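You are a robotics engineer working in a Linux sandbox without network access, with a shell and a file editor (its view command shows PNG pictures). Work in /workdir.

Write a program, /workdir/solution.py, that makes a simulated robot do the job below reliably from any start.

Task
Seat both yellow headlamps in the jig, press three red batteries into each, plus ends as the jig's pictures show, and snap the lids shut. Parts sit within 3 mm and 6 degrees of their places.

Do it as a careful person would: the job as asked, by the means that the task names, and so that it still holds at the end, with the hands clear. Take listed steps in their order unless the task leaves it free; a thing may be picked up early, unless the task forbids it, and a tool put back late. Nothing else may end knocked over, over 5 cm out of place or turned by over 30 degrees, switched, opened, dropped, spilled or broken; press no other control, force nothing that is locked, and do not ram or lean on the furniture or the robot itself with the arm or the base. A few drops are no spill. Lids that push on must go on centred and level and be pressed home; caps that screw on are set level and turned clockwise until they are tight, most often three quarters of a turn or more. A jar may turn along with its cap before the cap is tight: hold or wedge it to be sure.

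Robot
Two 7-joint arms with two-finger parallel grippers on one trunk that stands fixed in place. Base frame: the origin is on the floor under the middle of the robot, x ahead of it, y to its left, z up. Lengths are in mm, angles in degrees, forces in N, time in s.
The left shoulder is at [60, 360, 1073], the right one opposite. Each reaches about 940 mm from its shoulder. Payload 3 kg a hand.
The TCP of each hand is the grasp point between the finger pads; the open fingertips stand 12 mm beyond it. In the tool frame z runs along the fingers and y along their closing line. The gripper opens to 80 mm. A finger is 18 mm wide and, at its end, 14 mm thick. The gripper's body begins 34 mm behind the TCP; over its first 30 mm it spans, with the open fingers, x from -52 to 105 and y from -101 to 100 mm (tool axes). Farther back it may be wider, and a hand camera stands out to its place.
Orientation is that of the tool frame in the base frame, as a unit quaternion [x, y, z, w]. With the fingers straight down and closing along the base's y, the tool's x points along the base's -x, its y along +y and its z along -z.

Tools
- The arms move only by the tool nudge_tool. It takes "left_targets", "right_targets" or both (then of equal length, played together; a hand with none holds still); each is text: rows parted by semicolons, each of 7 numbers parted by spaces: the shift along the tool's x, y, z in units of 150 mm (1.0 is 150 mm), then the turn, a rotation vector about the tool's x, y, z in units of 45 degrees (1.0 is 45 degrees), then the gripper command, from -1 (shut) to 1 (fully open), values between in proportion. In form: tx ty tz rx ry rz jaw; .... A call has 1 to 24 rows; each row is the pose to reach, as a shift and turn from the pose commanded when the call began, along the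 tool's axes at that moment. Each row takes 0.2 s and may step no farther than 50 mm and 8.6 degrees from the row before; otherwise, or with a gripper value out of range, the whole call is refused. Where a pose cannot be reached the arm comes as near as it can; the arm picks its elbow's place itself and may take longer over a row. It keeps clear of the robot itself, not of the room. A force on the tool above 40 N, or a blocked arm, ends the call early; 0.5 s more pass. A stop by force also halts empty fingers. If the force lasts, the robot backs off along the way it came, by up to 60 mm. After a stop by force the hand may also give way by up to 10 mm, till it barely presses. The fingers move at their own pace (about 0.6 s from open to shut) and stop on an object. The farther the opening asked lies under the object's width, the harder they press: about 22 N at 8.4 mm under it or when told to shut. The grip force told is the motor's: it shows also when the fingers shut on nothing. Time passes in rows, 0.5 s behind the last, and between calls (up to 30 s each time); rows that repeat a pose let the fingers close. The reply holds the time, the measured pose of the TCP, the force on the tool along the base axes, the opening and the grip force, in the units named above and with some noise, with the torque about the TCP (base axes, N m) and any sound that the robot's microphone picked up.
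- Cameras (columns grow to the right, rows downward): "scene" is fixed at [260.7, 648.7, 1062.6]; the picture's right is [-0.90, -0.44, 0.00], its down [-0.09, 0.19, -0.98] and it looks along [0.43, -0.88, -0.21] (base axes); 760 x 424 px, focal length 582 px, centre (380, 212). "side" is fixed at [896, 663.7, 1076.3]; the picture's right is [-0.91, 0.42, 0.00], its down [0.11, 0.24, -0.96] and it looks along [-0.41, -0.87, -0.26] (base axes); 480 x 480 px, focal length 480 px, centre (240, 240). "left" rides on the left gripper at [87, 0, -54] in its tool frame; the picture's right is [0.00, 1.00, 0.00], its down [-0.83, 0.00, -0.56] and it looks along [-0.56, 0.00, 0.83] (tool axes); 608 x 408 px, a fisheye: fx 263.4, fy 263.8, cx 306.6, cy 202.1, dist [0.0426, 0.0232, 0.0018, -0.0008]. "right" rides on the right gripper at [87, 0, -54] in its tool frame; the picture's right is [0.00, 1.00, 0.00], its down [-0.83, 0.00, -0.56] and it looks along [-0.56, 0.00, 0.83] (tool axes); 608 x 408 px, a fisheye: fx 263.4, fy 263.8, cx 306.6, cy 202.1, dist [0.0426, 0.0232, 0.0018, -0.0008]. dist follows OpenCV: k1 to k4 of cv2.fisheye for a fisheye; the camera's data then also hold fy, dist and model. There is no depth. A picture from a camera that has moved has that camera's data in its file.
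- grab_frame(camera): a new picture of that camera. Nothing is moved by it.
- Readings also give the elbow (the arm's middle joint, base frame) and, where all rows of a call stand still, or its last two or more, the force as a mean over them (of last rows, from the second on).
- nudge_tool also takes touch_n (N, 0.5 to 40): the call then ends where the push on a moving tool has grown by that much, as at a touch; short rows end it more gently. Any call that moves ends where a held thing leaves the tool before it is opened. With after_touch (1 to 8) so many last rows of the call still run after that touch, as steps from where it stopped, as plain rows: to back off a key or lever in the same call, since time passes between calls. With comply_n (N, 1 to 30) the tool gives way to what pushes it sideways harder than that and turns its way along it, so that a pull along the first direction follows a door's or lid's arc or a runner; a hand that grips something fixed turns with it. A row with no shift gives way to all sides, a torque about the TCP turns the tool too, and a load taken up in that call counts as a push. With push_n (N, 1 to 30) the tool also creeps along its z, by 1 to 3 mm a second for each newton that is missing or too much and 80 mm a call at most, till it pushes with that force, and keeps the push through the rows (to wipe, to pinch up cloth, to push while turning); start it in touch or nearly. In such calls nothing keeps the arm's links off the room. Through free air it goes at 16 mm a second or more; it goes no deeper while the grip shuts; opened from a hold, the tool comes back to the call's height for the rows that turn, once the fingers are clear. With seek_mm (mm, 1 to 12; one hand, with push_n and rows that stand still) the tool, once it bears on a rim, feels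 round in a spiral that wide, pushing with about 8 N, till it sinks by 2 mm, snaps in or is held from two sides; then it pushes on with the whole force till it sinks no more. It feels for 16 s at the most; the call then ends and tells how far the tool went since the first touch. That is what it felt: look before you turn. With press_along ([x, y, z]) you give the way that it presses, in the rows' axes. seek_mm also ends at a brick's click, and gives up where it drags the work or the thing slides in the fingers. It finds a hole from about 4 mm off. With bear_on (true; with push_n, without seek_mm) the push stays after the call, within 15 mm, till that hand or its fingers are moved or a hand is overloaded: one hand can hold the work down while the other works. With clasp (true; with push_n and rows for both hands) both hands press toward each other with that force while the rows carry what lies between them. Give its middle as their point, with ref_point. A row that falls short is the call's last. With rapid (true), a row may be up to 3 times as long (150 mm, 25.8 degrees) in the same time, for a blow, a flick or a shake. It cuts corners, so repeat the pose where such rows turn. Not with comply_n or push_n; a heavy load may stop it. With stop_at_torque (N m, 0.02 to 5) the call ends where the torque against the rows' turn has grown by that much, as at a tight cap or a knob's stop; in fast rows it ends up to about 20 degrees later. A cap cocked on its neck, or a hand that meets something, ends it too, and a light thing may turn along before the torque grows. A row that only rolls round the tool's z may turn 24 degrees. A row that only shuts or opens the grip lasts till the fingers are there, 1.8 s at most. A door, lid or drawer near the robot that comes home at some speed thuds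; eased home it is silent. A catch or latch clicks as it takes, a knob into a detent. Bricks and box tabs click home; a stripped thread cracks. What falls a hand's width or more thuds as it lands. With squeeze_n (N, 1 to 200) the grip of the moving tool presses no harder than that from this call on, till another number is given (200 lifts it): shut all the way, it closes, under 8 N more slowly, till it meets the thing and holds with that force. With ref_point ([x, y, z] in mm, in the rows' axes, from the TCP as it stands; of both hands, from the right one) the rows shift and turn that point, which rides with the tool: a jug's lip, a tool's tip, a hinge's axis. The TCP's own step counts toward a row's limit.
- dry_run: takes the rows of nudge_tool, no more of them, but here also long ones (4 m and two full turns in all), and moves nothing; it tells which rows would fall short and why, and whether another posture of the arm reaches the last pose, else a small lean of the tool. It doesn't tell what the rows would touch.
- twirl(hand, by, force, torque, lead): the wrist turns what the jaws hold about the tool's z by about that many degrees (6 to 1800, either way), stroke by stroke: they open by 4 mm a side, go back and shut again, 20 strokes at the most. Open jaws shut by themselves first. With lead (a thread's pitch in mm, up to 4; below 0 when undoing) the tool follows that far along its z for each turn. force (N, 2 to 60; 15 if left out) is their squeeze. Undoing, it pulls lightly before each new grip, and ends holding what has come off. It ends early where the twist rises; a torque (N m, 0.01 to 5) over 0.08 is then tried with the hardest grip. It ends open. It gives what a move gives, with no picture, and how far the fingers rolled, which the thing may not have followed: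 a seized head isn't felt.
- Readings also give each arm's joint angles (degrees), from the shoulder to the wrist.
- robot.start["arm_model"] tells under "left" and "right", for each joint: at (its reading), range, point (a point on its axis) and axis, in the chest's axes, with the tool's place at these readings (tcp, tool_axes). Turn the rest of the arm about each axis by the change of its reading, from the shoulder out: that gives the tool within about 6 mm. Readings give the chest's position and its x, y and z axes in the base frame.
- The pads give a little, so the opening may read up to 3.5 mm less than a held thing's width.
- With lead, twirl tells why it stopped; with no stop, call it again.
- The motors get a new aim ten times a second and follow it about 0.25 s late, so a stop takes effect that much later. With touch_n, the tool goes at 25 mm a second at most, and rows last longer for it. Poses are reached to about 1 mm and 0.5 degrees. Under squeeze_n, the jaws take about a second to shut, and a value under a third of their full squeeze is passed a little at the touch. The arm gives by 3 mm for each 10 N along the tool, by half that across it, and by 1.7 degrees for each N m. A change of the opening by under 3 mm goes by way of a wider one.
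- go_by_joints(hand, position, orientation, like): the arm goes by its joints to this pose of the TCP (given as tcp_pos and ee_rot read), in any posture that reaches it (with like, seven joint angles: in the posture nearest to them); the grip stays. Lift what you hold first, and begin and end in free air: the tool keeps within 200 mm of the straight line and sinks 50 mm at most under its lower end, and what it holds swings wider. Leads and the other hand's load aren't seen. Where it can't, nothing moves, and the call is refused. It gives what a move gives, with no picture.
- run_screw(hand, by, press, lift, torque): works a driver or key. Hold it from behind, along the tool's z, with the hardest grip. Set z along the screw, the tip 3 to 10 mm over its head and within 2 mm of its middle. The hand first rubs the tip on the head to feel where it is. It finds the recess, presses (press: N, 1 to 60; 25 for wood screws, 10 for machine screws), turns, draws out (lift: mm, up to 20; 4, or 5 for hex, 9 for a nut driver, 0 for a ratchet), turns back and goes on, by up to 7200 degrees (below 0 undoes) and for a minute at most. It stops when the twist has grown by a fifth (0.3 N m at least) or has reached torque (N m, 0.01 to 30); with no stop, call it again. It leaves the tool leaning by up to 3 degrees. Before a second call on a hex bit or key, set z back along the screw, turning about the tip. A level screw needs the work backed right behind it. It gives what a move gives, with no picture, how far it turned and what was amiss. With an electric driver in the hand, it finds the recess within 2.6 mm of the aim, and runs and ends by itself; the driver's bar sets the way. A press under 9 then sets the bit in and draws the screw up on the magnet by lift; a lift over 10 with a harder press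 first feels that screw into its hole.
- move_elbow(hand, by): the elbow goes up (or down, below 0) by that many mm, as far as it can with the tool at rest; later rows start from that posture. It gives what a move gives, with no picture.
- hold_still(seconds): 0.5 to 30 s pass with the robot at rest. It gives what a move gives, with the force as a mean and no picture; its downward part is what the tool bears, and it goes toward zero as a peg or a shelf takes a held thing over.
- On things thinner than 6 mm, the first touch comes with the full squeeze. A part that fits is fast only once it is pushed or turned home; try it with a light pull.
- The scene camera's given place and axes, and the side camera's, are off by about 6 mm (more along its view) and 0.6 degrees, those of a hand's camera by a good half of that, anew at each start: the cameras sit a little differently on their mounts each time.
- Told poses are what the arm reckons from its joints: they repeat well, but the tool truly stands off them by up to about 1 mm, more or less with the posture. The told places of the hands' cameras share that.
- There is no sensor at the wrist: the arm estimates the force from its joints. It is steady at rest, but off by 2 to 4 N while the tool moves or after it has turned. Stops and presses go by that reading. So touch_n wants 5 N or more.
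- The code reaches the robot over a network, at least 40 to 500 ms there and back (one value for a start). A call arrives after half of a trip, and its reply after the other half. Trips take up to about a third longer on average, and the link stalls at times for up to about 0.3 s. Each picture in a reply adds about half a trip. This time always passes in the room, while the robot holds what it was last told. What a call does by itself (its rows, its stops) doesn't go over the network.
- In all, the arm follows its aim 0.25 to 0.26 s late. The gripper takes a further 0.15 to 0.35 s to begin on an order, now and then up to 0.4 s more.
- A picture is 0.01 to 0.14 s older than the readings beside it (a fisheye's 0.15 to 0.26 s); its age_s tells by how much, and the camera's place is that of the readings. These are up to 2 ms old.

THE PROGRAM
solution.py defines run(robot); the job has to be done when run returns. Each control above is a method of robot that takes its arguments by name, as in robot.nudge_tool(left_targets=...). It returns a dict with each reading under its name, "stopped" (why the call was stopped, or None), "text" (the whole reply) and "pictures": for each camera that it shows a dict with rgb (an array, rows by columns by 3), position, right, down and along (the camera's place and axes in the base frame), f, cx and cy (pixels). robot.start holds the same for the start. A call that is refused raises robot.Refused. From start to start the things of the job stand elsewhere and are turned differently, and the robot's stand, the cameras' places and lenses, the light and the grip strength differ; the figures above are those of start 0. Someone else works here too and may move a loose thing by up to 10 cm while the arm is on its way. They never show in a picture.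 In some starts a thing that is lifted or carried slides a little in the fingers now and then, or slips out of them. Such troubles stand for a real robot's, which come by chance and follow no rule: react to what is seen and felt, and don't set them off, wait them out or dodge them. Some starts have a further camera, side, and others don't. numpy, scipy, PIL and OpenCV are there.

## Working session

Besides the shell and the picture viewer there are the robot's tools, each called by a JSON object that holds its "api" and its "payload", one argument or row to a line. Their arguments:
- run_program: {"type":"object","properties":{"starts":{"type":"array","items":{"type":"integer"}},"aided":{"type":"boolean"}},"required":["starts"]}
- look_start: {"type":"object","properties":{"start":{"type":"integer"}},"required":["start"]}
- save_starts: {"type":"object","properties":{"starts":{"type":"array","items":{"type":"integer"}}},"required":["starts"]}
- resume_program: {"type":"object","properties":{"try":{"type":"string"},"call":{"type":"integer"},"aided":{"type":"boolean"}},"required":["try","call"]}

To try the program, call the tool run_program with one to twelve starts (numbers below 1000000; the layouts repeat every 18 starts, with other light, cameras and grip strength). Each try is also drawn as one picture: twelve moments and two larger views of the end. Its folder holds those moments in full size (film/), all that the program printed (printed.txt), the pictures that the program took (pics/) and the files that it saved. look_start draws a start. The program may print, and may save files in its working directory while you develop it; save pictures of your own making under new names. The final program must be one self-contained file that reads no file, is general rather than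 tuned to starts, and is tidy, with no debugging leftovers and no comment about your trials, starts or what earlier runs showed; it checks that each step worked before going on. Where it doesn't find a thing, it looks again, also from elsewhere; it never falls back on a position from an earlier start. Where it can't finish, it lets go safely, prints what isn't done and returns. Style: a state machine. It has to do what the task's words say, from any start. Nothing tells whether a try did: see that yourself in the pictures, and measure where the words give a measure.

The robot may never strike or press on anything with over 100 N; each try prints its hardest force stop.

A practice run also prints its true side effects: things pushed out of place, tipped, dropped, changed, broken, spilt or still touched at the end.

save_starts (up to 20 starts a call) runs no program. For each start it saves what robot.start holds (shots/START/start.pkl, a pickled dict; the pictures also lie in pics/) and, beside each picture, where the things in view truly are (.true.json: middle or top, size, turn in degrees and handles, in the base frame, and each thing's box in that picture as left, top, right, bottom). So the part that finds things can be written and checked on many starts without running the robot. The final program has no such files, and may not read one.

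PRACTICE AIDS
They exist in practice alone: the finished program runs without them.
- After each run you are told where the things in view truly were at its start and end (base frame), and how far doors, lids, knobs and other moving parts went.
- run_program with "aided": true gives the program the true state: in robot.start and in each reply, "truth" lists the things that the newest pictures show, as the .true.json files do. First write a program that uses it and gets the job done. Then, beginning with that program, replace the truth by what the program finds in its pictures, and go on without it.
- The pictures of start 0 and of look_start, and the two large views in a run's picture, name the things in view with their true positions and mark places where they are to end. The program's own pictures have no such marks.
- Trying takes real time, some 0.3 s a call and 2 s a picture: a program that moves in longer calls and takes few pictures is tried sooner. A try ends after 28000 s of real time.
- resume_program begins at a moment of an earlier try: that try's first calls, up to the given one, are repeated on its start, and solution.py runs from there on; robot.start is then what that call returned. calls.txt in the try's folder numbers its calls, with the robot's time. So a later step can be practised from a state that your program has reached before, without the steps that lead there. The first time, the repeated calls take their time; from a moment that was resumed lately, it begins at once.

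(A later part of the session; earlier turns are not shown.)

```bash
cd /workdir && cat src/c_planning.py
```

```text
# ---------------------------------------------------------------------------- planning

DOWN = np.diag([-1.0, 1.0, -1.0])           # fingers down, camera on the robot's side
WRIST_BACK, WRIST_OFFSET, ARM_STRETCH = 207.0, 88.0, 715.0
HOVER = 32.0                                # height from which the last move is a slow one
LID_OPENING = 76.0


def attitude(yaw, lean=(0, 0, 0)):
    """Tool axes: turned about the vertical, then leant by a rotation vector."""
    return turn(lean) @ turn(yaw * Z) @ DOWN


@functools.lru_cache(maxsize=256)
def hand_boxes(opening, closing_to=None):
    return np.array(finger_boxes(opening, closing_to) + HAND_BOXES)


class Reach:
    """What one arm can reach, and the paths that its wrist allows."""

    def __init__(self, shoulder, roll_range):
        self.shoulder, self.roll_range = np.array(shoulder, float), roll_range
        self.rest = Pose(self.shoulder + (390, math.copysign(60, shoulder[1]), -53), DOWN)
        self.watch = self.shoulder + (560, -math.copysign(170, shoulder[1]), -40)

    def split(self, tool):
        """Lean, yaw and wrist roll of a pose; the yaw is unwrapped as the last joint sees it."""
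        lean = unit(np.cross(-Z, tool.R[:, 2])) * angle_between(-Z, tool.R[:, 2])
        yaw = Pose(R=turn(-lean) @ tool.R @ DOWN).yaw()
        wrist = tool @ (0, 0, -WRIST_BACK) - self.shoulder
        bearing, middle = math.degrees(math.atan2(wrist[1], wrist[0])), np.mean(self.roll_range)
        roll = (yaw - bearing - middle + 180) % 360 - 180 + middle
        return lean, bearing + roll, roll

    def spare(self, tool):
        """How much farther the arm could stretch."""
        wrist = tool @ (0, 0, -WRIST_BACK) - self.shoulder
        along = wrist @ tool.R[:, 2]
        return ARM_STRETCH - math.hypot(norm(wrist - along * tool.R[:, 2]) - WRIST_OFFSET, along)

    def allows(self, tool):
        low, high = self.roll_range
        return self.spare(tool) > 0 and low + 12 < self.split(tool)[2] < high - 12

    def line(self, start, goal, step=45.0, turn_step=7.8):
        """Evenly spaced poses after `start` up to `goal`."""
        (lean_a, yaw_a, _), (lean_b, yaw_b, _) = self.split(start), self.split(goal)
        swing = abs(yaw_b - yaw_a) + norm(lean_b - lean_a)
        count = max(1, math.ceil(max(norm(goal.p - start.p) / step, swing / turn_step)))
        return [Pose(start.p + k * (goal.p - start.p), attitude(yaw_a + k * (yaw_b - yaw_a), lean_a + k * (lean_b - lean_a)))
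                for k in np.arange(1, count + 1) / count]

    def route(self, start, goal, body, obstacles):
        """Corner poses of a free way: straight, else over the top and nearer to the robot."""
        needed = min(10.0, *(clearance(carried(end, body), obstacles) - 1 for end in (start, goal)))
        detours = itertools.product((0, 25, 60, 120), (0, 50, 110, 180))
        for rise, back in sorted(detours, key=sum):
            corners = [goal]
            if rise or back:
                height = max(start.p[2], goal.p[2]) + rise
                corners = [Pose(np.r_[end.p[0] - back, end.p[1], height], end.R) for end in (start, goal)] + [goal]
            poses = [pose for a, b in zip([start] + corners, corners) for pose in self.line(a, b, 12.0, 6.0)]
            if all(self.spare(pose) > -3 and clearance(carried(pose, body), obstacles) >= needed for pose in poses):
                return corners
        return None

    def effort(self, start, goal):
        """Roughly the seconds that a move takes."""
        return max(norm(goal.p - start.p) / 225, abs(self.split(goal)[1] - self.split(start)[1]) / 39)


def viewpoint(target, distance, R, bearing=25.0):
    """The tool pose whose camera sees a target this far off, `bearing` from the fingers' direction."""
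    sight = np.array([-math.sin(math.radians(bearing)), 0, math.cos(math.radians(bearing))])
    return Pose(target - R @ (CAMERA_MOUNT.p + distance * sight), R)


@dataclass(eq=False)
class Thing:
    """A loose lamp or battery."""
    kind: str
    pose: Pose
    seen_from: float = math.inf             # distance of the camera that measured it
    setbacks: int = 0
    tows: int = 0

    def boxes(self, pose=None):
        return carried(pose or self.pose, lamp_boxes() if self.kind == "lamp" else battery_boxes())

    def rest_height(self):
        return LAMP_HEIGHT if self.kind == "lamp" else BATTERY_RADIUS

    def middle(self):
        return self.pose @ (HINGE_X * X * (self.kind == "lamp"))

    def outline(self):
        return OPEN_LAMP if self.kind == "lamp" else BATTERY


@dataclass
class Grip:
    """A way of holding a thing: the tool in the thing's frame before and after the jaws square it up."""
    style: str
    tool: Pose
    held: Pose
    opening: float
    width: float
    cost: float


def dip(tool):
    """How far the fingertips' lowest corner lies under the origin of the tool's parent frame."""
    return -min((tool @ (x, 0, FINGER_END))[2] for x in (-9, 9))


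def sunk(tool, depth):
    return tool.shifted((dip(tool) - depth) * Z)


def both_ways(*values):
    return [0] + [sign * value for value in values for sign in (1, -1)]


def lamp_grips():
    """Across the two ends, clear of the button, leaning toward or away from the lid."""
    grips = []
    for yaw, lean, depth, opening in itertools.product((0, 180), both_ways(10, 18, 25, 32), (12.5, 10, 8.5), (80, 75)):
        tool = Pose(R=attitude(yaw, lean * Y))
        tool = sunk(tool.shifted(-(tool @ (0, 0, 7)) * X), depth + abs(lean) / 32)
        cost = abs(lean) / 8 + (12.5 - depth) + (80 - opening) / 3
        grips.append(Grip("lamp", tool, tool, opening, LAMP_LENGTH, cost))
    return grips


def end_grips():
    """By the ends, which centres a battery for its slot; any lean about its axis will do."""
    grips = []
    for yaw, lean, across, opening in itertools.product((90, -90), both_ways(10, 18, 25, 31, 35, 40), both_ways(3, 5.5, 6.7), (57, 52)):
        R = attitude(yaw, lean * X)
        for depth in (8.5, 9.5):
            tool = Pose(-R @ (across, 0, depth), R)
            if dip(tool) < 4.5:
                cost = abs(lean) / 8 + abs(across) / 4 + depth - 8.5 + (57 - opening) / 4
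                grips.append(Grip("ends", tool, tool, opening, BATTERY_LENGTH, cost))
                break
    return grips


def side_grips():
    """By the sides, to fetch a battery whose ends are hemmed in; taken askew, it swings into line."""
    grips = []
    for yaw, lean, along, skew, spare in itertools.product((0, 180), both_ways(15, 25, 35), both_ways(7, 13),
                                                           both_ways(20, 38), (14, 8, 4.5)):
        R = attitude(yaw, lean * Y)
        held = sunk(Pose(-(R @ (0, 0, FINGER_END)) * X, R), 3.7 + abs(lean) / 60)
        slant = math.radians(skew)
        opening = 2 * BATTERY_RADIUS / math.cos(slant) + 18 * abs(math.tan(slant)) + spare
        cost = abs(lean) / 8 + abs(along) / 4 + abs(skew) / 8 + (14 - spare) / 3
        if not (skew and abs(along) > 7):
            grips.append(Grip("sides", level(along * X, skew) @ held, held.shifted(along * X), opening, 2 * BATTERY_RADIUS, cost))
    return grips


GRIPS = {"lamp": sorted(lamp_grips(), key=lambda grip: grip.cost),
         "battery": sorted(end_grips() + side_grips(), key=lambda grip: grip.cost)}


def slot_pose(lamp, slot, plus):
    """The pose of a battery seated in a slot with its plus end toward this sign of the lamp's y."""
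    return lamp @ level(((slot - 1) * SLOT_PITCH, 0, -SLOT_DEPTH), 90 * plus)


def release_pose(grip, target, lean, in_slot):
    """Where the tool lets go over a target.  A battery held by its ends may be rolled to any lean;
    over a slot it is dropped from where the fingertips just clear the rim."""
    if grip.style != "ends":
        return target @ grip.held
    present = math.degrees(math.atan2(grip.held.R[1, 2], -grip.held.R[2, 2]))
    tool = Pose(R=turn((lean - present) * X)) @ grip.held
    return target @ (sunk(tool, -SLOT_DEPTH - 0.7).shifted(-0.5 * X) if in_slot else tool)


def tows(kind):
    """Ways of moving a thing under the shut fingertips: (tool, its stroke, the thing's shift) in the thing's frame."""
    options = []
    if kind == "lamp":
        for length, heading, yaw, lean in itertools.product((20, 35, 50), range(0, 360, 45), range(0, 360, 45), (0, 15, -15)):
            tool, stroke = Pose(R=attitude(yaw) @ turn(lean * Y)), turn(heading * Z) @ (length * X)
            options.append((sunk(tool.shifted(5 * X - tool @ (0, 0, FINGER_END)), 0), stroke, stroke))
        return options
    shifts = [sign * shift for shift in (7 * Y, 15 * X, 30 * X, 45 * X, 70 * X) for sign in (1, -1)]
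    for shift, lean, across, yaw in itertools.product(shifts, both_ways(12, 22, 30, 36), (0, 1, -1), (90, -90, 0, 180)):
        play = (6 if yaw % 180 else 11) - abs(shift[1]) / 2
        if yaw % 180 or not lean:
            R, face = attitude(yaw, lean * X), turn(lean * X) @ Y
            tip = -BATTERY_RADIUS * R[:, 2] + face * (across * play - shift[1] / 2)
            options.append((Pose(tip - FINGER_END * R[:, 2], R), shift + shift[1] * face, shift))
    return options


def lid_grip(lamp, angle, yaw, lean):
    """The tool pose that pinches a lid across its two ends."""
    return lamp @ Pose(lid_frame(angle) @ (28, 0, -3), attitude(yaw, -lean * Y))


@dataclass
class Transfer:
    """One pick and place; `place` is (pocket,), (pocket, slot), or () for a spot on the bench."""
    hand: str
    thing: Thing
    grip: Grip
    target: Pose
    place: tuple
    lean: float
    cost: float

    def end(self):
        return release_pose(self.grip, self.target, self.lean, len(self.place) == 2)

    def start(self):
        return self.thing.pose @ self.grip.tool

    def drop(self):
        """How far the thing still has to fall when it is let go."""
        return (self.end() @ self.grip.held.inverse()).p[2] - self.target.p[2]

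    def up(self):
        return self.thing.pose.R[:, 2]

    def opening(self):
        return self.grip.opening

    def body(self):
        return hand_boxes(self.grip.opening, self.grip.width)


@dataclass
class Tow:
    """A stroke that draws a thing out of a tight corner; `tool` is in the thing's frame."""
    hand: str
    thing: Thing
    tool: Pose
    stroke: np.ndarray

    def start(self):
        return self.thing.pose @ self.tool

    def up(self):
        return Z

    def opening(self):
        return 0.0

    def body(self):
        return hand_boxes(0)


class Planner:
    """Chooses arms, grips and spots among the obstacles as last seen."""

    def __init__(self, reaches, bench, obstacles):
        self.reaches, self.bench = reaches, bench
        self.tight, self.roomy = obstacles + margin(0.7), obstacles + margin(2.5)

    def squeeze(self, hand, tool, up, body):
        """The cost of a straight approach along `up`, or None where it is blocked or out of reach."""
        reach = self.reaches[hand]
        if not reach.allows(tool) or not reach.allows(tool.shifted(HOVER * up)):
            return None
        swept = np.vstack([carried(tool.shifted(rise * up), body) for rise in (0, 10, HOVER)])
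        if clearance(swept, self.tight, 1) < 0.2:
            return None
        return 3 * max(0.0, 1 - reach.spare(tool) / 15) + 8 * (clearance(swept, self.roomy, 1) < 0.2)

    def confirms(self, step):
        return self.squeeze(step.hand, step.start(), step.up(), step.body()) is not None

    def picks(self, thing, hands, styles=("lamp", "ends", "sides"), most=math.inf):
        """Feasible (cost, hand, grip) for a thing, the cheapest first."""
        options = []
        for hand in hands:
            roomy = 0
            for grip in (grip for grip in GRIPS[thing.kind] if grip.style in styles):
                extra = self.squeeze(hand, thing.pose @ grip.tool, thing.pose.R[:, 2], hand_boxes(grip.opening, grip.width))
                if extra is not None:
                    options.append((grip.cost + extra, hand, grip))
                    roomy += extra < 8
                    if roomy >= most:
                        break
        return sorted(options, key=lambda option: option[0])

    def direct(self, thing, picks, target, place):
        """The cheapest transfer straight to a target, or None."""
        best = None
        for cost, hand, grip in picks:
            if best and cost > best.cost:
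                break
            if grip.style == "sides" and place:
                continue
            for lean in both_ways(8, 14, 20, 25) if grip.style == "ends" else [0]:
                transfer = Transfer(hand, thing, grip, target, place, lean, cost + abs(lean) / 8)
                extra = self.squeeze(hand, transfer.end(), Z, hand_boxes(grip.width + 8, grip.width))
                if extra is not None:
                    transfer.cost += extra + max(0.0, transfer.drop() - 10) / 2
                    best = transfer if best is None or transfer.cost < best.cost else best
                    break
        return best

    def spots(self, thing, keep_free):
        """Level, roomy places on the bench, near the thing and the jig first."""
        bench, taken = self.bench, np.vstack([self.roomy, keep_free])
        half_x, half_y = (24, 54) if thing.kind == "lamp" else (43, 16)
        room = [box((-half_x, half_x), (-half_y, half_y), (3 - thing.rest_height(), 20))]
        points = [(x, bench.table @ (x, y, 0)) for x in range(-145, 61, 15) for y in range(-330, 331, 20)]
        for x, point in sorted(points, key=lambda at: norm(at[1] - thing.pose.p) + 1.5 * norm(at[1] - bench.jig.p)):
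            floor = bench.floor(point)
            for yaw in (0,) if x < -100 or thing.kind == "lamp" else (90, 0):
                pose = level(np.r_[point[:2], floor + thing.rest_height()], bench.table.yaw() + yaw)
                flat = all(bench.floor(pose @ (i * 26, j * min(half_y, 36), 0)) == floor for i in (-1, 1) for j in (-1, 1))
                needed = np.vstack([carried(pose, room), thing.boxes(pose.shifted(2 * Z))])
                if flat and floor < bench.jig.p[2] and clearance(needed, taken, 1) > 0.2:
                    yield pose
                    if thing.kind == "battery":
                        yield pose @ level((0, 0, 0), 180)

    def staged(self, thing, picks, targets, keep_free):
        """A transfer to a spot from which some arm can take the thing on to one of the targets, or None."""
        best = None
        for rank, spot in enumerate(itertools.islice(self.spots(thing, keep_free), 150)):
            transfer, there = self.direct(thing, picks, spot, ()), Thing(thing.kind, spot)
            again = self.picks(there, self.reaches, ("lamp", "ends"), 12) if transfer else []
            onward = [step.cost for step in (self.direct(there, again, *target) for target in targets) if step]
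            if onward:
                transfer.cost += min(onward) + rank / 4
                best = transfer if best is None or transfer.cost < best.cost else best
            if best and best.cost < picks[0][0] + 5 + rank / 2:
                break
        return best

    def tow(self, thing):
        """The shortest tow after which the thing can be gripped with room to spare, or None."""
        body, verdicts = hand_boxes(0), {}
        flat = level(thing.pose.p, thing.pose.yaw())
        for local, stroke, shift in tows(thing.kind):
            tool, stroke, shift = thing.pose @ local, flat.R @ stroke, flat.R @ shift
            key = tuple(shift.round())
            if verdicts.get(key) is False:
                continue
            for hand in self.reaches:
                if any(self.squeeze(hand, tool.shifted(k * stroke), Z, body) is None for k in (0, 0.5, 1)):
                    continue
                if key not in verdicts:
                    after = Thing(thing.kind, thing.pose.shifted(shift))
                    way = np.vstack([thing.boxes(thing.pose.shifted(k * shift + 2 * Z)) for k in (0.5, 1)])
                    verdicts[key] = (self.bench.floor(after.pose.p) == self.bench.floor(thing.pose.p)
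                                     and (self.bench.table.inverse() @ after.pose.p)[0] > -150
                                     and clearance(way, self.tight, 1) > -0.5
                                     and any(cost - grip.cost < 8 for cost, _, grip in self.picks(after, self.reaches, most=1)))
                if verdicts[key]:
                    return Tow(hand, thing, local, stroke)
        return None

    def press(self, hand, start, lamp, point, height):
        """The pose in which the shut fingertips' low edge, lying along a lamp, bears on a point of it."""
        options = []
        for yaw, lean in itertools.product((0, 180), (12, 20, 28, 36)):
            R = attitude(yaw, -lean * Y)
            low_edge = min((R @ (x, 0, FINGER_END) for x in (-9, 9)), key=lambda corner: corner[2])
            tool = lamp @ Pose(point - low_edge, R)
            cost = self.squeeze(hand, tool.shifted(height * Z), Z, hand_boxes(0))
            if cost is not None and self.reaches[hand].allows(tool):
                options.append((cost + lean / 8 + self.reaches[hand].effort(start, tool), tool))
        return min(options, key=lambda option: option[0], default=(math.inf, None))

    def lid_stroke(self, hand, yaw, lamp, angle, last):
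        """The longest arc over which the hand can turn with a pinched lid: a pose for every 4 degrees."""
        best, body = [], hand_boxes(LID_OPENING, LAMP_LENGTH)
        for lean in range(0, 44, 4):
            arc = []
            for step in np.arange(0, min(41, angle - last + 4), 4):
                tool = lid_grip(lamp, angle - step, yaw, lean + step)
                if not self.reaches[hand].allows(tool) or clearance(carried(tool, body), self.tight, 1) < 0.2:
                    break
                arc.append(tool)
            best = arc if len(arc) > len(best) else best
        return best

    def in_sight(self, eye, target):
        line = box((14, norm(eye - target)), (-1, 1), (-1, 1), Pose(target, upright(eye - target + 1e-3 * X)))
        return clearance([line], self.tight, 1) > 0

    def lookouts(self, hand, start, target, distance, body, sight=-Z):
        """Poses from which a hand's camera sees a target roughly along a line of sight, handy ones first."""
        reach, options = self.reaches[hand], []
        outward = unit((target - reach.shoulder) * (1, 1, 0))
        yaws = reach.split(start)[1] + np.arange(0, 360, 30)
        for yaw, lean, bearing in itertools.product(yaws, (0, 12, 24, 36), (12, 24, 36)):
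            tool = viewpoint(target, distance, attitude(yaw, lean * np.cross(outward, Z)), bearing)
            if reach.allows(tool):
                astray = angle_between(target - tool @ CAMERA_MOUNT.p, sight)
                options.append((reach.effort(start, tool) + max(0.0, astray - 12) / 6 + lean / 24, tool))
        options.sort(key=lambda option: option[0])
        return (tool for _, tool in options
                if clearance(carried(tool, body), self.roomy) > 12 and self.in_sight(tool @ CAMERA_MOUNT.p, target))
```

```bash
cd /workdir && cat src/d_arm.py
```

```text
# ---------------------------------------------------------------------------- arms

class Setback(Exception):
    """A step did not come out as intended."""


class Arm:
    """One arm with its gripper and hand camera.  Every move starts from the measured pose."""

    def __init__(self, robot, name):
        self.robot, self.name = robot, name
        model = robot.start["arm_model"][name]
        chest = Pose(robot.start["chest position"], np.array(robot.start["chest axes"], float).T)
        roll_sense = -np.sign(np.dot(model["axis"][6], model["tool_axes"][2]))
        self.reach = Reach(chest @ model["point"][0], np.sort(roll_sense * np.array(model["range"][6])))
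        self.read(robot.start)
        self.jaw = self.width
        self.mount_error = np.zeros(3)
        self.load = []                      # boxes of the held thing, in the tool frame

    def read(self, reply):
        self.reply = reply
        self.tool = Pose(reply[f"{self.name}_tcp_pos"], Rotation.from_quat(reply[f"{self.name}_ee_rot"]).as_matrix())
        self.width = reply[f"{self.name}_gripper_width"]
        self.force = np.array(reply[f"{self.name}_ft_force"], float)

    def play(self, poses, jaw=None, **options):
        """Run through poses, one row each; tells why the robot stopped, or None."""
        self.jaw = self.jaw if jaw is None else jaw
        while poses:
            here, rows = self.tool.inverse(), []
            for pose in poses[:21]:
                step = here @ pose
                row = np.r_[step.p / 150, turn_vector(step.R) / 45, np.clip(self.jaw / 40 - 1, -1, 1)]
                rows.append(" ".join(f"{value:.5f}" for value in row))
            goal, poses = poses[len(rows) - 1], poses[len(rows):]
            self.read(self.robot.nudge_tool(**{f"{self.name}_targets": "; ".join(rows)}, **options))
            if self.reply["stopped"]:
                return self.reply["stopped"]
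            if "out of reach" in self.reply["text"] and (norm(goal.p - self.tool.p) > 3 or norm(turn_vector(goal.R.T @ self.tool.R)) > 2):
                raise Setback(f"the {self.name} arm fell short of its goal")
        return None

    def move(self, corners, jaw=None, step=45.0):
        """Go through free air by way of some corner poses, with a short rest at each."""
        poses = []
        for start, goal in zip([self.tool] + corners, corners):
            poses += self.reach.line(start, goal, step) + [goal]
        stopped = self.play(poses + corners[-1:], jaw)
        if stopped:
            raise Setback(f"the {self.name} arm was stopped on its way: {stopped}")

    def feel(self, goal, force=7.0, step=4.0):
        """Go slowly to a pose; tells whether a touch ended the move."""
        return bool(self.play(self.reach.line(self.tool, goal, step), touch_n=force))

    def set_jaw(self, opening, **options):
        self.play([self.tool] * 3, opening, **options)

    def rise(self, height, direction=Z, step=12.0):
        self.move([self.tool.shifted(height * direction)], step=step)

    def body(self, opening=None):
        """Boxes of the hand and its load, for the jaws as they are and as they will be."""
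        widths = (self.width, self.width if opening is None else opening)
        return np.vstack([hand_boxes(max(widths), min(widths)), *self.load])

    def picture(self):
        return self.robot.grab_frame(camera=self.name)["pictures"][self.name]

    def view(self, picture=None):
        return View(picture or self.picture(), self.tool.p, self.mount_error, finger_boxes(self.width))

    def holds(self, width):
        """Whether the jaws have stopped on something this wide; the pads give a little."""
        return width - 3.5 < self.width < width + 1.5

    def calibrate(self, picture):
        """Find the camera's true place from a picture of the open fingers; tells whether that worked."""
        error, support = measure_mount(picture, self.tool.p, self.width)
        if support > 0.6:
            self.mount_error = error
        return support > 0.6
```

```bash
cd /workdir && cat src/e_job.py
```

```text
# ---------------------------------------------------------------------------- the job

POCKETS, SLOTS = (0, 1), (0, 1, 2)
MOST_SETBACKS, MOST_SEARCHES = 30, 8
SLIDES = {"lamp": np.r_[2.5, 0.3, 2.5, 0, 6, 0.3],      # how far a held thing may shift and turn, in its own axes
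          "battery": np.r_[0.3, 2, 1.5, 0, 1.5, 1]}
LID_PRESS_ANGLE = 32.0                      # from here on a lid is pressed shut from above


class State(enum.Enum):
    """Each value names the method of Job that runs the state and returns the next one."""
    LOCATE = "locate"
    SEARCH = "search"
    CHOOSE = "choose"
    LOOK = "look"
    AIM = "aim"
    TOW = "tow"
    GRASP = "grasp"
    CARRY = "carry"
    SET_DOWN = "set_down"
    SEAT_LAMP = "seat_lamp"
    LAY_BATTERY = "lay_battery"
    PRESS_BATTERY = "press_battery"
    INSPECT = "inspect"
    SWING_LID = "swing_lid"
    SNAP_LID = "snap_lid"
    RECOVER = "recover"
    GIVE_UP = "give_up"
    FINISH = "finish"


@dataclass
class Seat:
    """A lamp that sits in a pocket of the jig."""
    pose: Pose
    lid: float = 180.0
    laid: set = field(default_factory=set)      # slots in which a battery has been seen the right way round
    pressed: set = field(default_factory=set)   # those of them where it was then pressed home
    inspected: bool = True
    unseen: int = 0                             # views in a row that did not show it
    shut: bool = False

    def boxes(self):
        return carried(self.pose, lamp_boxes(self.lid))


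class Job:
    """The state machine, with what is known about the bench."""

    def __init__(self, robot):
        self.robot = robot
        self.arms = {name: Arm(robot, name) for name in ("left", "right")}
        self.arm = self.bench = self.polarity = None
        self.loose, self.seats = [], {}
        self.thing = self.step = self.pocket = self.last_view = None
        self.setbacks = self.searches = 0

    def run(self):
        state = State.LOCATE
        while state:
            try:
                state = getattr(self, state.value)()
            except (Setback, self.robot.Refused) as setback:
                print(f"Setback in {state.name}: {setback}")
                self.setbacks += 1
                if state is State.GIVE_UP or state is State.FINISH:
                    break
                state = State.RECOVER if self.setbacks < MOST_SETBACKS else State.GIVE_UP
        print("Not done: " + "; ".join(self.undone()) if self.undone() else "Both headlamps are loaded and shut.")

    def undone(self):
        items = []
        for pocket, side in zip(POCKETS, ("right", "left")):
            seat = self.seats.get(pocket)
            if not seat:
                items.append(f"no headlamp is seated in the {side} pocket")
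            elif len(seat.pressed) < len(SLOTS):
                items.append(f"the {side} headlamp holds only {len(seat.pressed)} seated batteries and is open")
            elif not seat.shut:
                items.append(f"the {side} headlamp's lid is not shut")
        return items

    # ------------------------------------------------------------------------ moving and seeing

    def planner(self, ignore=None, extra=()):
        rows = [self.bench.boxes(), *extra] + [thing.boxes() for thing in self.loose if thing is not ignore]
        rows += [seat.boxes()[:2 if seat is ignore else None] for seat in self.seats.values()]
        return Planner({name: arm.reach for name, arm in self.arms.items()}, self.bench, np.vstack(rows))

    def travel(self, goal, jaw=None):
        corners = self.arm.reach.route(self.arm.tool, goal, self.arm.body(jaw), self.planner().roomy)
        if corners is None:
            raise Setback(f"the {self.arm.name} arm has no free way")
        self.arm.move(corners, jaw)

    def use(self, hand):
        """Make one arm the working one, after the other has drawn back."""
        for arm in self.arms.values():
            if arm.name != hand and norm(arm.tool.p - arm.reach.rest.p) > 20:
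                self.arm = arm
                self.travel(arm.reach.rest)
        self.arm = self.arms[hand]

    def handy(self, point):
        """The hand for work at a point: the one at work, unless the other is clearly nearer."""
        return min(self.arms, key=lambda hand: norm(point - self.arms[hand].reach.shoulder) - 60 * (self.arms[hand] is self.arm))

    def look_at(self, hand, point, distance, sight=-Z, near=None, jaw=80.0):
        """A view of a point, from a pose that is handy to `near` or to where the hand is."""
        self.use(hand)
        body, planner = self.arm.body(jaw), self.planner()
        for tool in itertools.islice(planner.lookouts(hand, near or self.arm.tool, point, distance, body, sight), 6):
            corners = self.arm.reach.route(self.arm.tool, tool, body, planner.roomy)
            if corners:
                self.arm.move(corners, jaw)
                return self.arm.view()
        raise Setback(f"the {hand} camera cannot be brought to its mark")

    def notice(self, view, kind, farthest):
        """Bring the loose things of a kind up to date with a view."""
        eye, planner = view.camera.p, self.planner()
        if kind == "lamp":
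            found = [pose for pose in find_lamps(view, self.bench, farthest)
                     if all(norm(pose.p - seat.pose.p) > 20 for seat in self.seats.values())]
        else:
            found = [pose for pose in find_batteries(view, self.bench, farthest) if not self.in_slot(pose, eye)]
        known = [thing for thing in self.loose if thing.kind == kind]
        outdated = [thing for thing in known if norm(thing.middle() - eye) < min(0.85 * farthest, 1.3 * thing.seen_from)
                    and view.shows(thing.middle()) and planner.in_sight(eye, thing.middle() + 4 * Z)]
        self.loose = [thing for thing in self.loose if thing not in outdated]
        for pose in found:
            fresh = Thing(kind, pose, norm(pose.p - eye))
            twin = min(known, key=lambda thing: norm(thing.middle() - fresh.middle()), default=None)
            if twin and norm(twin.middle() - fresh.middle()) < (45 if kind == "lamp" else 18):
                known.remove(twin)
                if twin in outdated or fresh.seen_from < twin.seen_from:
                    twin.pose, twin.seen_from = fresh.pose, fresh.seen_from
                fresh = twin
            if fresh not in self.loose:
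                self.loose.append(fresh)

    def in_slot(self, pose, eye):
        """Whether a battery seen from `eye` is one that lies in its slot."""
        slots = [self.target((pocket, slot)) for pocket, seat in self.seats.items() for slot in seat.laid]
        rays = [(slot.inverse() @ eye, slot.inverse() @ pose.p) for slot in slots]
        return any(np.all(np.abs(a + (b - a) * (1 - a[2]) / (b[2] - a[2])) < (12, 4, 2)) for a, b in rays)

    def target(self, place):
        """Where a lamp or battery belongs for a place, which is (pocket,) or (pocket, slot)."""
        if len(place) == 1:
            return self.bench.pocket(place[0])
        lamp = self.seats[place[0]].pose if place[0] in self.seats else self.bench.pocket(place[0])
        return slot_pose(lamp, place[1], self.polarity[place])

    def places(self, kind):
        """The places that still wait for a thing of this kind."""
        if kind == "lamp":
            return [(pocket,) for pocket in POCKETS if pocket not in self.seats]
        taken = {(pocket, slot) for pocket, seat in self.seats.items() for slot in seat.laid}
        return [place for place in itertools.product(POCKETS, SLOTS) if place not in taken]

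    def missing(self, kind):
        return len(self.places(kind)) - sum(thing.kind == kind for thing in self.loose)

    def measure_seat(self, view, pocket):
        """A seated lamp has a little play, so it is measured anew before each step."""
        pose, support = RIM.track(view, self.bench.pocket(pocket), np.r_[1.5, 1.5, 0.3, 0.3, 0.3, 1.5])
        seat = self.seats[pocket]
        if support < 0.35:
            seat.unseen += 1
            if seat.unseen > 3 and not self.arm.load:
                del self.seats[pocket]
                self.bench.occupied.remove(pocket)
            raise Setback("the headlamp is not seen in its pocket")
        seat.unseen = 0
        seat.pose = level(np.r_[pose.p[:2], self.bench.pocket(pocket).p[2]], pose.yaw())

    def shows_battery(self, view, place):
        """Whether a slot holds a battery that points as the jig's picture does."""
        target = self.target(place)
        pose, support = BATTERY.track(view, target.shifted(1.5 * Z), np.r_[1.5, 0.7, 1.5, 0, 5, 1.5])
        return support > 0.55 and np.all(np.abs(target.inverse() @ pose.p) < (5, 3, 7))

    # ------------------------------------------------------------------------ finding things

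    def locate(self):
        """Calibrate the cameras, then find the jig, its pictures and the leaflet."""
        views = []
        for arm in self.arms.values():
            picture = arm.picture()
            if not arm.calibrate(picture):
                raise Setback(f"the {arm.name} camera does not make out its fingers")
            views.append(arm.view(picture))
        found = find_jig(views)
        if not found:
            raise Setback("the jig is not seen")
        self.bench = Bench(found[0])
        self.bench.leaflet = find_leaflet(views, self.bench.table)
        close = [self.look_at(hand, self.bench.jig @ (-20, 0, 0), 190, self.bench.jig.R @ (0.3, side, -1))
                 for hand, side in (("left", -0.4), ("right", 0.4))]
        found = find_jig(close)
        if not found:
            raise Setback("the jig is not seen from close by")
        self.bench = Bench(found[0])
        self.bench.leaflet = find_leaflet(views + close, self.bench.table)
        if not self.bench.leaflet:
            raise Setback("the leaflet is not seen")
        self.polarity = found[1]
        for view in views + close:
            self.notice(view, "lamp", 560)
            self.notice(view, "battery", 520)
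        return State.SEARCH if max(map(self.missing, ("lamp", "battery"))) > 0 else State.CHOOSE

    def search(self):
        """Look over the bench until everything that is still needed has been seen; each round looks differently."""
        self.searches += 1
        if self.searches > MOST_SEARCHES:
            return State.GIVE_UP
        sight = turn(137 * self.searches * Z) @ (0.4, 0, -1)
        spots = [self.bench.table @ (x, y, 0) for x, y in ((-90, 0), (-90, -230), (60, -250), (-90, 250), (50, 220), (60, 0))]
        for spot in sorted(spots, key=lambda spot: norm(spot - self.arm.tool.p)):
            kinds = [kind for kind in ("lamp", "battery") if self.missing(kind) > 0]
            if not kinds:
                break
            view = self.look_at(self.handy(spot), spot, 260, sight)
            for kind in kinds:
                self.notice(view, kind, 450)
        return State.CHOOSE

    def choose(self):
        """Lamps first, then batteries, then lids; batteries that the open lids would hem in are moved early."""
        self.thing = self.step = None
        for self.pocket, seat in self.seats.items():
            if not seat.inspected:
                return State.INSPECT
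            if seat.laid - seat.pressed:
                return State.PRESS_BATTERY
        if self.places("lamp"):
            due = [thing for thing in self.loose if thing.kind == "lamp" or self.under_lids(thing)]
        elif self.places("battery"):
            due = [thing for thing in self.loose if thing.kind == "battery"]
        else:
            for self.pocket, seat in self.seats.items():
                if not seat.shut:
                    return State.SWING_LID
            return State.FINISH
        if not due:
            return State.SEARCH
        self.thing = min(due, key=lambda thing: (thing.setbacks, thing.kind == "lamp", norm(thing.middle() - self.arm.tool.p)))
        return State.LOOK

    def under_lids(self, thing):
        x, y, _ = self.bench.jig.inverse() @ thing.pose.p
        return thing.setbacks < 3 and (x > 30 or thing.pose.p[2] > self.bench.jig.p[2]) and abs(y) < 150

    def plan(self, thing):
        """The next step for a thing: to its place if possible, else to a handier spot, else a tow."""
        planner = self.planner(ignore=thing)
        picks = planner.picks(thing, self.arms)
        if not picks or thing.setbacks % 2 and all(cost - grip.cost >= 8 for cost, _, grip in picks):
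            tow = planner.tow(thing)
            if tow or not picks:
                return tow
        picks = sorted(((cost + 2 * (self.arms[hand] is not self.arm), hand, grip) for cost, hand, grip in picks), key=lambda pick: pick[0])
        places, best = self.places(thing.kind), None
        if thing.kind == "lamp" or not self.places("lamp"):
            transfers = [planner.direct(thing, picks, self.target(place), place) for place in places]
            best = min(filter(None, transfers), key=lambda transfer: transfer.cost, default=None)
        if best is None:
            best = self.stage(thing, picks[:120])
        return best

    def stage(self, thing, picks):
        """A transfer to a free spot on the bench from which the thing can go on to a place."""
        lamps = [other.pose for other in self.loose if other.kind == "lamp" and other is not thing]
        keep_free = np.vstack([carried(self.bench.pocket(pocket), lamp_boxes()) for pocket in POCKETS]
                              + [box((-35, 70), (-75, 75), (-40, 10), lamp) for lamp in lamps])
        targets = [(self.target(place), place) for place in self.places(thing.kind)]
        return self.planner(ignore=thing).staged(thing, picks, targets, keep_free)

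    def look(self):
        """See the chosen thing and its neighbours from above, and plan the step."""
        thing, mark = self.thing, self.thing.middle()
        draft = self.plan(thing)
        hand, near = (draft.hand, draft.start()) if draft else (self.handy(mark), None)
        sight = turn(137 * thing.setbacks * Z) @ (0.35 * bool(thing.setbacks), 0, -1)
        self.last_view = self.look_at(hand, mark, 200 if thing.kind == "lamp" else 160, sight, near)
        thing.seen_from = math.inf
        if self.places("lamp"):
            self.notice(self.last_view, "lamp", 330)
        self.notice(self.last_view, "battery", 300)
        if thing not in self.loose or thing.seen_from == math.inf:
            print(f"A {thing.kind} is no longer where it was seen.")
            self.loose = [other for other in self.loose if other is not thing]
            return State.CHOOSE
        if norm((thing.middle() - mark)[:2]) > 20:
            return State.LOOK
        self.settle(thing, [self.last_view])
        self.step = self.plan(thing)
        if not self.step:
            raise Setback(f"no arm can get at the {thing.kind}")
        return State.AIM

    def settle(self, thing, views):
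        """A thing that seems to lie flat is fitted again at the height of the surface under it."""
        pose = thing.pose
        height = self.bench.floor(pose.p) + thing.rest_height()
        if pose.p[2] < height + 2.5 and angle_between(pose.R[:, 2], Z) < 6:
            flat = level(np.r_[pose.p[:2], height], pose.yaw())
            thing.pose, _ = thing.outline().refine(views, flat, np.r_[5, 5, 0, 0, 0, 8], reaches=(5, 3, 2))

    def aim(self):
        """Hover over the thing, measure it from this second place too, and plan again."""
        thing, step = self.thing, self.step
        self.use(step.hand)
        self.travel(step.start().shifted(HOVER * step.up()), step.opening())
        views = [self.arm.view(), self.last_view]
        pose, support = triangulate(thing.outline(), views, thing.pose)
        if support.min() < 0.4:
            raise Setback(f"the {thing.kind} is not where it was a moment ago")
        thing.pose = pose if thing.kind == "lamp" else Pose(pose.p, upright(pose.R[:, 0]))
        self.settle(thing, views)
        if not self.planner(ignore=thing).confirms(step):
            self.step = self.plan(thing)
            if not self.step:
                raise Setback(f"no arm can get at the {thing.kind}")
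            self.use(self.step.hand)
        self.travel(self.step.start().shifted(HOVER / 2 * self.step.up()), self.step.opening())
        return State.TOW if isinstance(self.step, Tow) else State.GRASP

    # ------------------------------------------------------------------------ handling things

    def tow(self):
        """Draw the thing into the open under the shut fingertips."""
        arm, step = self.arm, self.step
        print(f"Drawing a {step.thing.kind} clear of its neighbours.")
        if not arm.feel(step.start().shifted(-7 * Z)) or arm.tool.p[2] > step.start().p[2] + 3:
            raise Setback(f"the fingertips did not come down on the {step.thing.kind}")
        pressed = arm.tool.shifted(-1.8 * Z)
        arm.play([pressed] * 2)
        arm.play(arm.reach.line(pressed, pressed.shifted(step.stroke), 3.0), touch_n=14)
        arm.rise(HOVER)
        step.thing.pose = step.thing.pose.shifted(step.stroke * (0.7 if step.thing.kind == "lamp" else 1))
        step.thing.tows += 1
        return State.LOOK

    def grasp(self):
        arm, step = self.arm, self.step
        arm.feel(step.start())
        if norm(arm.tool.p - step.start().p) > 2.2:
            raise Setback(f"the fingers met something on their way to the {step.thing.kind}")
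        arm.set_jaw(0, squeeze_n=200)
        if not arm.holds(step.grip.width):
            raise Setback(f"the jaws closed to {arm.width:.0f} mm on the {step.thing.kind}")
        self.loose.remove(step.thing)
        arm.load = [step.thing.boxes(step.grip.held.inverse())]
        arm.rise(HOVER, step.up())
        return State.CARRY

    def carry(self):
        """Bring the load over its target, and measure both there."""
        arm, step = self.arm, self.step
        self.travel(step.end().shifted(HOVER * Z))
        view, pose = arm.view(), arm.tool @ step.grip.held.inverse()
        if not arm.holds(step.grip.width):
            raise Setback(f"the {step.thing.kind} is no longer held")
        if not step.place:
            self.notice(view.without(step.thing.boxes(pose) + margin(6)), "battery", 220)
            if self.planner().squeeze(step.hand, step.end().shifted(Z), Z, arm.body(step.grip.width + 8)) is None:
                raise Setback("the chosen spot is taken")
            return State.SET_DOWN
        pose, support = step.thing.outline().track(view, pose, SLIDES[step.thing.kind])
        if support < 0.35:
            raise Setback(f"the {step.thing.kind} has shifted in the fingers")
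        step.grip = replace(step.grip, held=(pose if step.thing.kind == "lamp" else level(pose.p, pose.yaw())).inverse() @ arm.tool)
        view = view.without(step.thing.boxes(pose))
        if step.thing.kind == "battery":
            self.measure_seat(view, step.place[0])
        else:
            jig, support = jig_outline(self.polarity).track(view, self.bench.jig, np.r_[1.5, 1.5, 0, 0, 0, 0.2])
            self.bench.jig = jig if support > 0.35 else self.bench.jig
        step.target = self.target(step.place)
        return State.LAY_BATTERY if step.thing.kind == "battery" else State.SEAT_LAMP

    def lower(self, beyond, tolerance):
        """Lower the load till it touches, or to a little beyond its target, and let go there."""
        arm, step, tool = self.arm, self.step, self.step.end()
        arm.move([tool.shifted(12 * Z)], step=12)
        arm.feel(tool.shifted(-beyond * Z), 6, 2)
        if not arm.holds(step.grip.width):
            raise Setback(f"the {step.thing.kind} is no longer held")
        if arm.tool.p[2] > tool.p[2] + tolerance:
            raise Setback(f"the {step.thing.kind} stops {arm.tool.p[2] - tool.p[2]:.0f} mm too high")
        arm.set_jaw(step.grip.width + 8)
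        arm.load = []
        step.thing.pose, step.thing.seen_from = step.target, math.inf
        self.loose.append(step.thing)
        arm.rise(HOVER + 8)

    def set_down(self):
        self.lower(3, 8)
        print(f"A {self.step.thing.kind} is moved to a handier spot.")
        return State.CHOOSE

    def seat_lamp(self):
        lamp, (pocket,) = self.step.thing, self.step.place
        self.lower(4, 2.5)
        view = self.look_at(self.arm.name, lamp.middle(), 170)
        lamp.pose, support = OPEN_LAMP.track(view, self.bench.pocket(pocket), np.r_[2, 2, 2, 3, 3, 3])
        offset = self.bench.pocket(pocket).inverse() @ lamp.pose
        if support < 0.4 or np.abs(offset.p).max() > 3 or norm(turn_vector(offset.R)) > 5:
            raise Setback("the headlamp does not sit in its pocket")
        self.loose.remove(lamp)
        self.seats[pocket] = Seat(lamp.pose)
        self.bench.occupied.add(pocket)
        self.measure_seat(view, pocket)
        print("A headlamp is seated.")
        return State.CHOOSE

    def lay_battery(self):
        self.lower(0, 2.5)
        self.loose.remove(self.step.thing)
        self.seats[self.step.place[0]].inspected = False
        return State.CHOOSE

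    def inspect(self):
        """See which slots hold a battery the right way round, and whether any other lies about."""
        seat = self.seats[self.pocket]
        sight = turn(137 * self.setbacks * Z) @ (0.2, 0, -1)
        view = self.look_at(self.handy(seat.pose.p), seat.pose.p, 150, sight, jaw=max(self.arm.jaw, 30))
        self.measure_seat(view, self.pocket)
        seat.laid = seat.pressed | {slot for slot in SLOTS if self.shows_battery(view, (self.pocket, slot))}
        seat.inspected = True
        self.notice(view, "battery", 260)
        return State.CHOOSE

    def press(self, point, height, depth, force):
        """Press a point of the lamp at work with the shut fingertips; tells how far above it they stopped."""
        seat = self.seats[self.pocket]
        planner = self.planner(ignore=seat)
        options = {hand: planner.press(hand, arm.tool, seat.pose, point, height) for hand, arm in self.arms.items()}
        hand = min(options, key=lambda hand: options[hand][0] + 4 * (self.arms[hand] is not self.arm))
        tool = options[hand][1]
        if tool is None:
            raise Setback("no arm can press there")
        self.use(hand)
        if self.arm.jaw > 0:
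            self.travel(tool.shifted((height + 15) * Z), 0)
        self.arm.move([tool.shifted(height * Z)], step=12)
        self.arm.feel(tool.shifted(-depth * Z), force, 2)
        gap, clicked = self.arm.tool.p[2] - tool.p[2], "click" in self.arm.reply["text"]
        self.arm.rise(HOVER + 8)
        return gap, clicked

    def press_battery(self):
        """Press a battery down near its minus end, where it rides on the spring."""
        seat = self.seats[self.pocket]
        slot = min(seat.laid - seat.pressed)
        point = np.array([(slot - 1) * SLOT_PITCH - 1.5, -8 * self.polarity[self.pocket, slot], BATTERY_RADIUS - SLOT_DEPTH])
        gap, _ = self.press(point, 14, 7, 14)
        seat.inspected = False
        if gap > 1.8:
            raise Setback(f"the battery stands {gap:.0f} mm proud of its slot")
        seat.pressed.add(slot)
        print("A battery is pressed in.")
        return State.CHOOSE

    def swing_lid(self):
        """Turn the lid over in strokes; the hand turns with it so that the lamp is not lifted."""
        seat = self.seats[self.pocket]
        planner = self.planner(ignore=seat)
        ways = [(hand, yaw) for hand in self.arms for yaw in (180, 0)]
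        hand, yaw = max(ways, key=lambda way: len(planner.lid_stroke(*way, seat.pose, seat.lid, LID_PRESS_ANGLE))
                        + 1.5 * (way[0] == self.handy(seat.pose.p)))
        self.use(hand)
        arm, beside = self.arm, False
        while seat.lid > LID_PRESS_ANGLE + 6:
            arc = planner.lid_stroke(hand, yaw, seat.pose, seat.lid, LID_PRESS_ANGLE)
            if len(arc) < 3:
                raise Setback("no arm can turn the lid")
            if beside:
                arm.move(arc[:1])
            else:
                self.travel(arc[0].shifted((HOVER + 10) * Z), LID_OPENING)
                if arm.feel(arc[0]):
                    raise Setback("the fingers met something on their way to the lid")
            arm.set_jaw(0, squeeze_n=12)
            if not arm.holds(LAMP_LENGTH):
                raise Setback(f"the jaws closed to {arm.width:.0f} mm on the lid")
            if arm.play(arc[1:] + arc[-1:]):
                raise Setback("the lid does not turn freely")
            seat.lid, beside = seat.lid - 4 * (len(arc) - 1), True
            arm.set_jaw(LID_OPENING, squeeze_n=200)
        if beside:
            arm.rise(HOVER + 8)
        self.measure_lid()
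        if seat.lid > LID_PRESS_ANGLE + 15:
            raise Setback(f"the lid still stands {seat.lid:.0f} degrees open")
        return State.SNAP_LID

    def measure_lid(self):
        seat = self.seats[self.pocket]
        hand = self.handy(seat.pose.p)
        view = self.look_at(hand, seat.pose @ (10, 0, 10), 170, seat.pose.R @ (0, 1 - 2 * self.pocket, -1))
        seat.lid = lid_angle(view, seat.pose)

    def snap_lid(self):
        """Press the lid down on its catch: it has to click or come fully home, and stay down."""
        seat = self.seats[self.pocket]
        gap, clicked = self.press(np.array([-12, 0, LID_HEIGHT]), 30, 7, 16)
        self.measure_lid()
        seat.shut = seat.lid < 7 and (clicked or gap < 1)
        if not seat.shut:
            raise Setback("the lid has not snapped shut")
        print("A lid is snapped shut.")
        return State.CHOOSE

    # ------------------------------------------------------------------------ setbacks and the end

    def recover(self):
        """Get the hand clear.  A load still held is tried again or put aside; all else is looked at anew."""
        arm, step = self.arm, self.step
        if not self.polarity:
            for arm in sorted(self.arms.values(), key=lambda arm: arm is not self.arm):
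                arm.move([Pose(arm.reach.watch, attitude(30 * (self.setbacks % 3 - 1)))], 80)
            return State.LOCATE if self.setbacks < 6 else State.GIVE_UP
        if self.thing:
            self.thing.setbacks += 1
        if arm.load and arm.holds(step.grip.width):
            self.back_off()
            if step.thing.setbacks % 2 == 0:
                self.step = self.stage(step.thing, [(0, step.hand, step.grip)]) or step
            return State.CARRY
        if arm.load:
            point = (arm.tool @ step.grip.held.inverse()).p
            step.thing.pose = level(np.r_[point[:2], self.bench.floor(point) + step.thing.rest_height()])
            self.loose.append(step.thing)
        self.let_go()
        for seat in self.seats.values():
            seat.inspected = seat.inspected and (len(seat.pressed) == len(SLOTS) or norm(seat.pose.p - arm.tool.p) > 150)
        return State.CHOOSE

    def back_off(self):
        if clearance(carried(self.arm.tool, self.arm.body()), self.planner().roomy) < 14:
            self.arm.rise(HOVER)

    def let_go(self):
        arm = self.arm
        arm.load = []
        if arm.jaw < arm.width - 3:
            arm.set_jaw(min(arm.width + 8, 80))
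        self.back_off()

    def give_up(self):
        """Lower whatever is still held till it touches, and let go."""
        if not self.polarity:
            return None
        if self.arm.load:
            self.arm.feel(self.arm.tool.shifted((self.bench.table.p[2] - self.arm.tool.p[2]) * Z))
        self.let_go()
        return State.FINISH

    def finish(self):
        for self.arm in self.arms.values():
            self.travel(self.arm.reach.rest, 80)
        return None


def run(robot):
    Job(robot).run()
```

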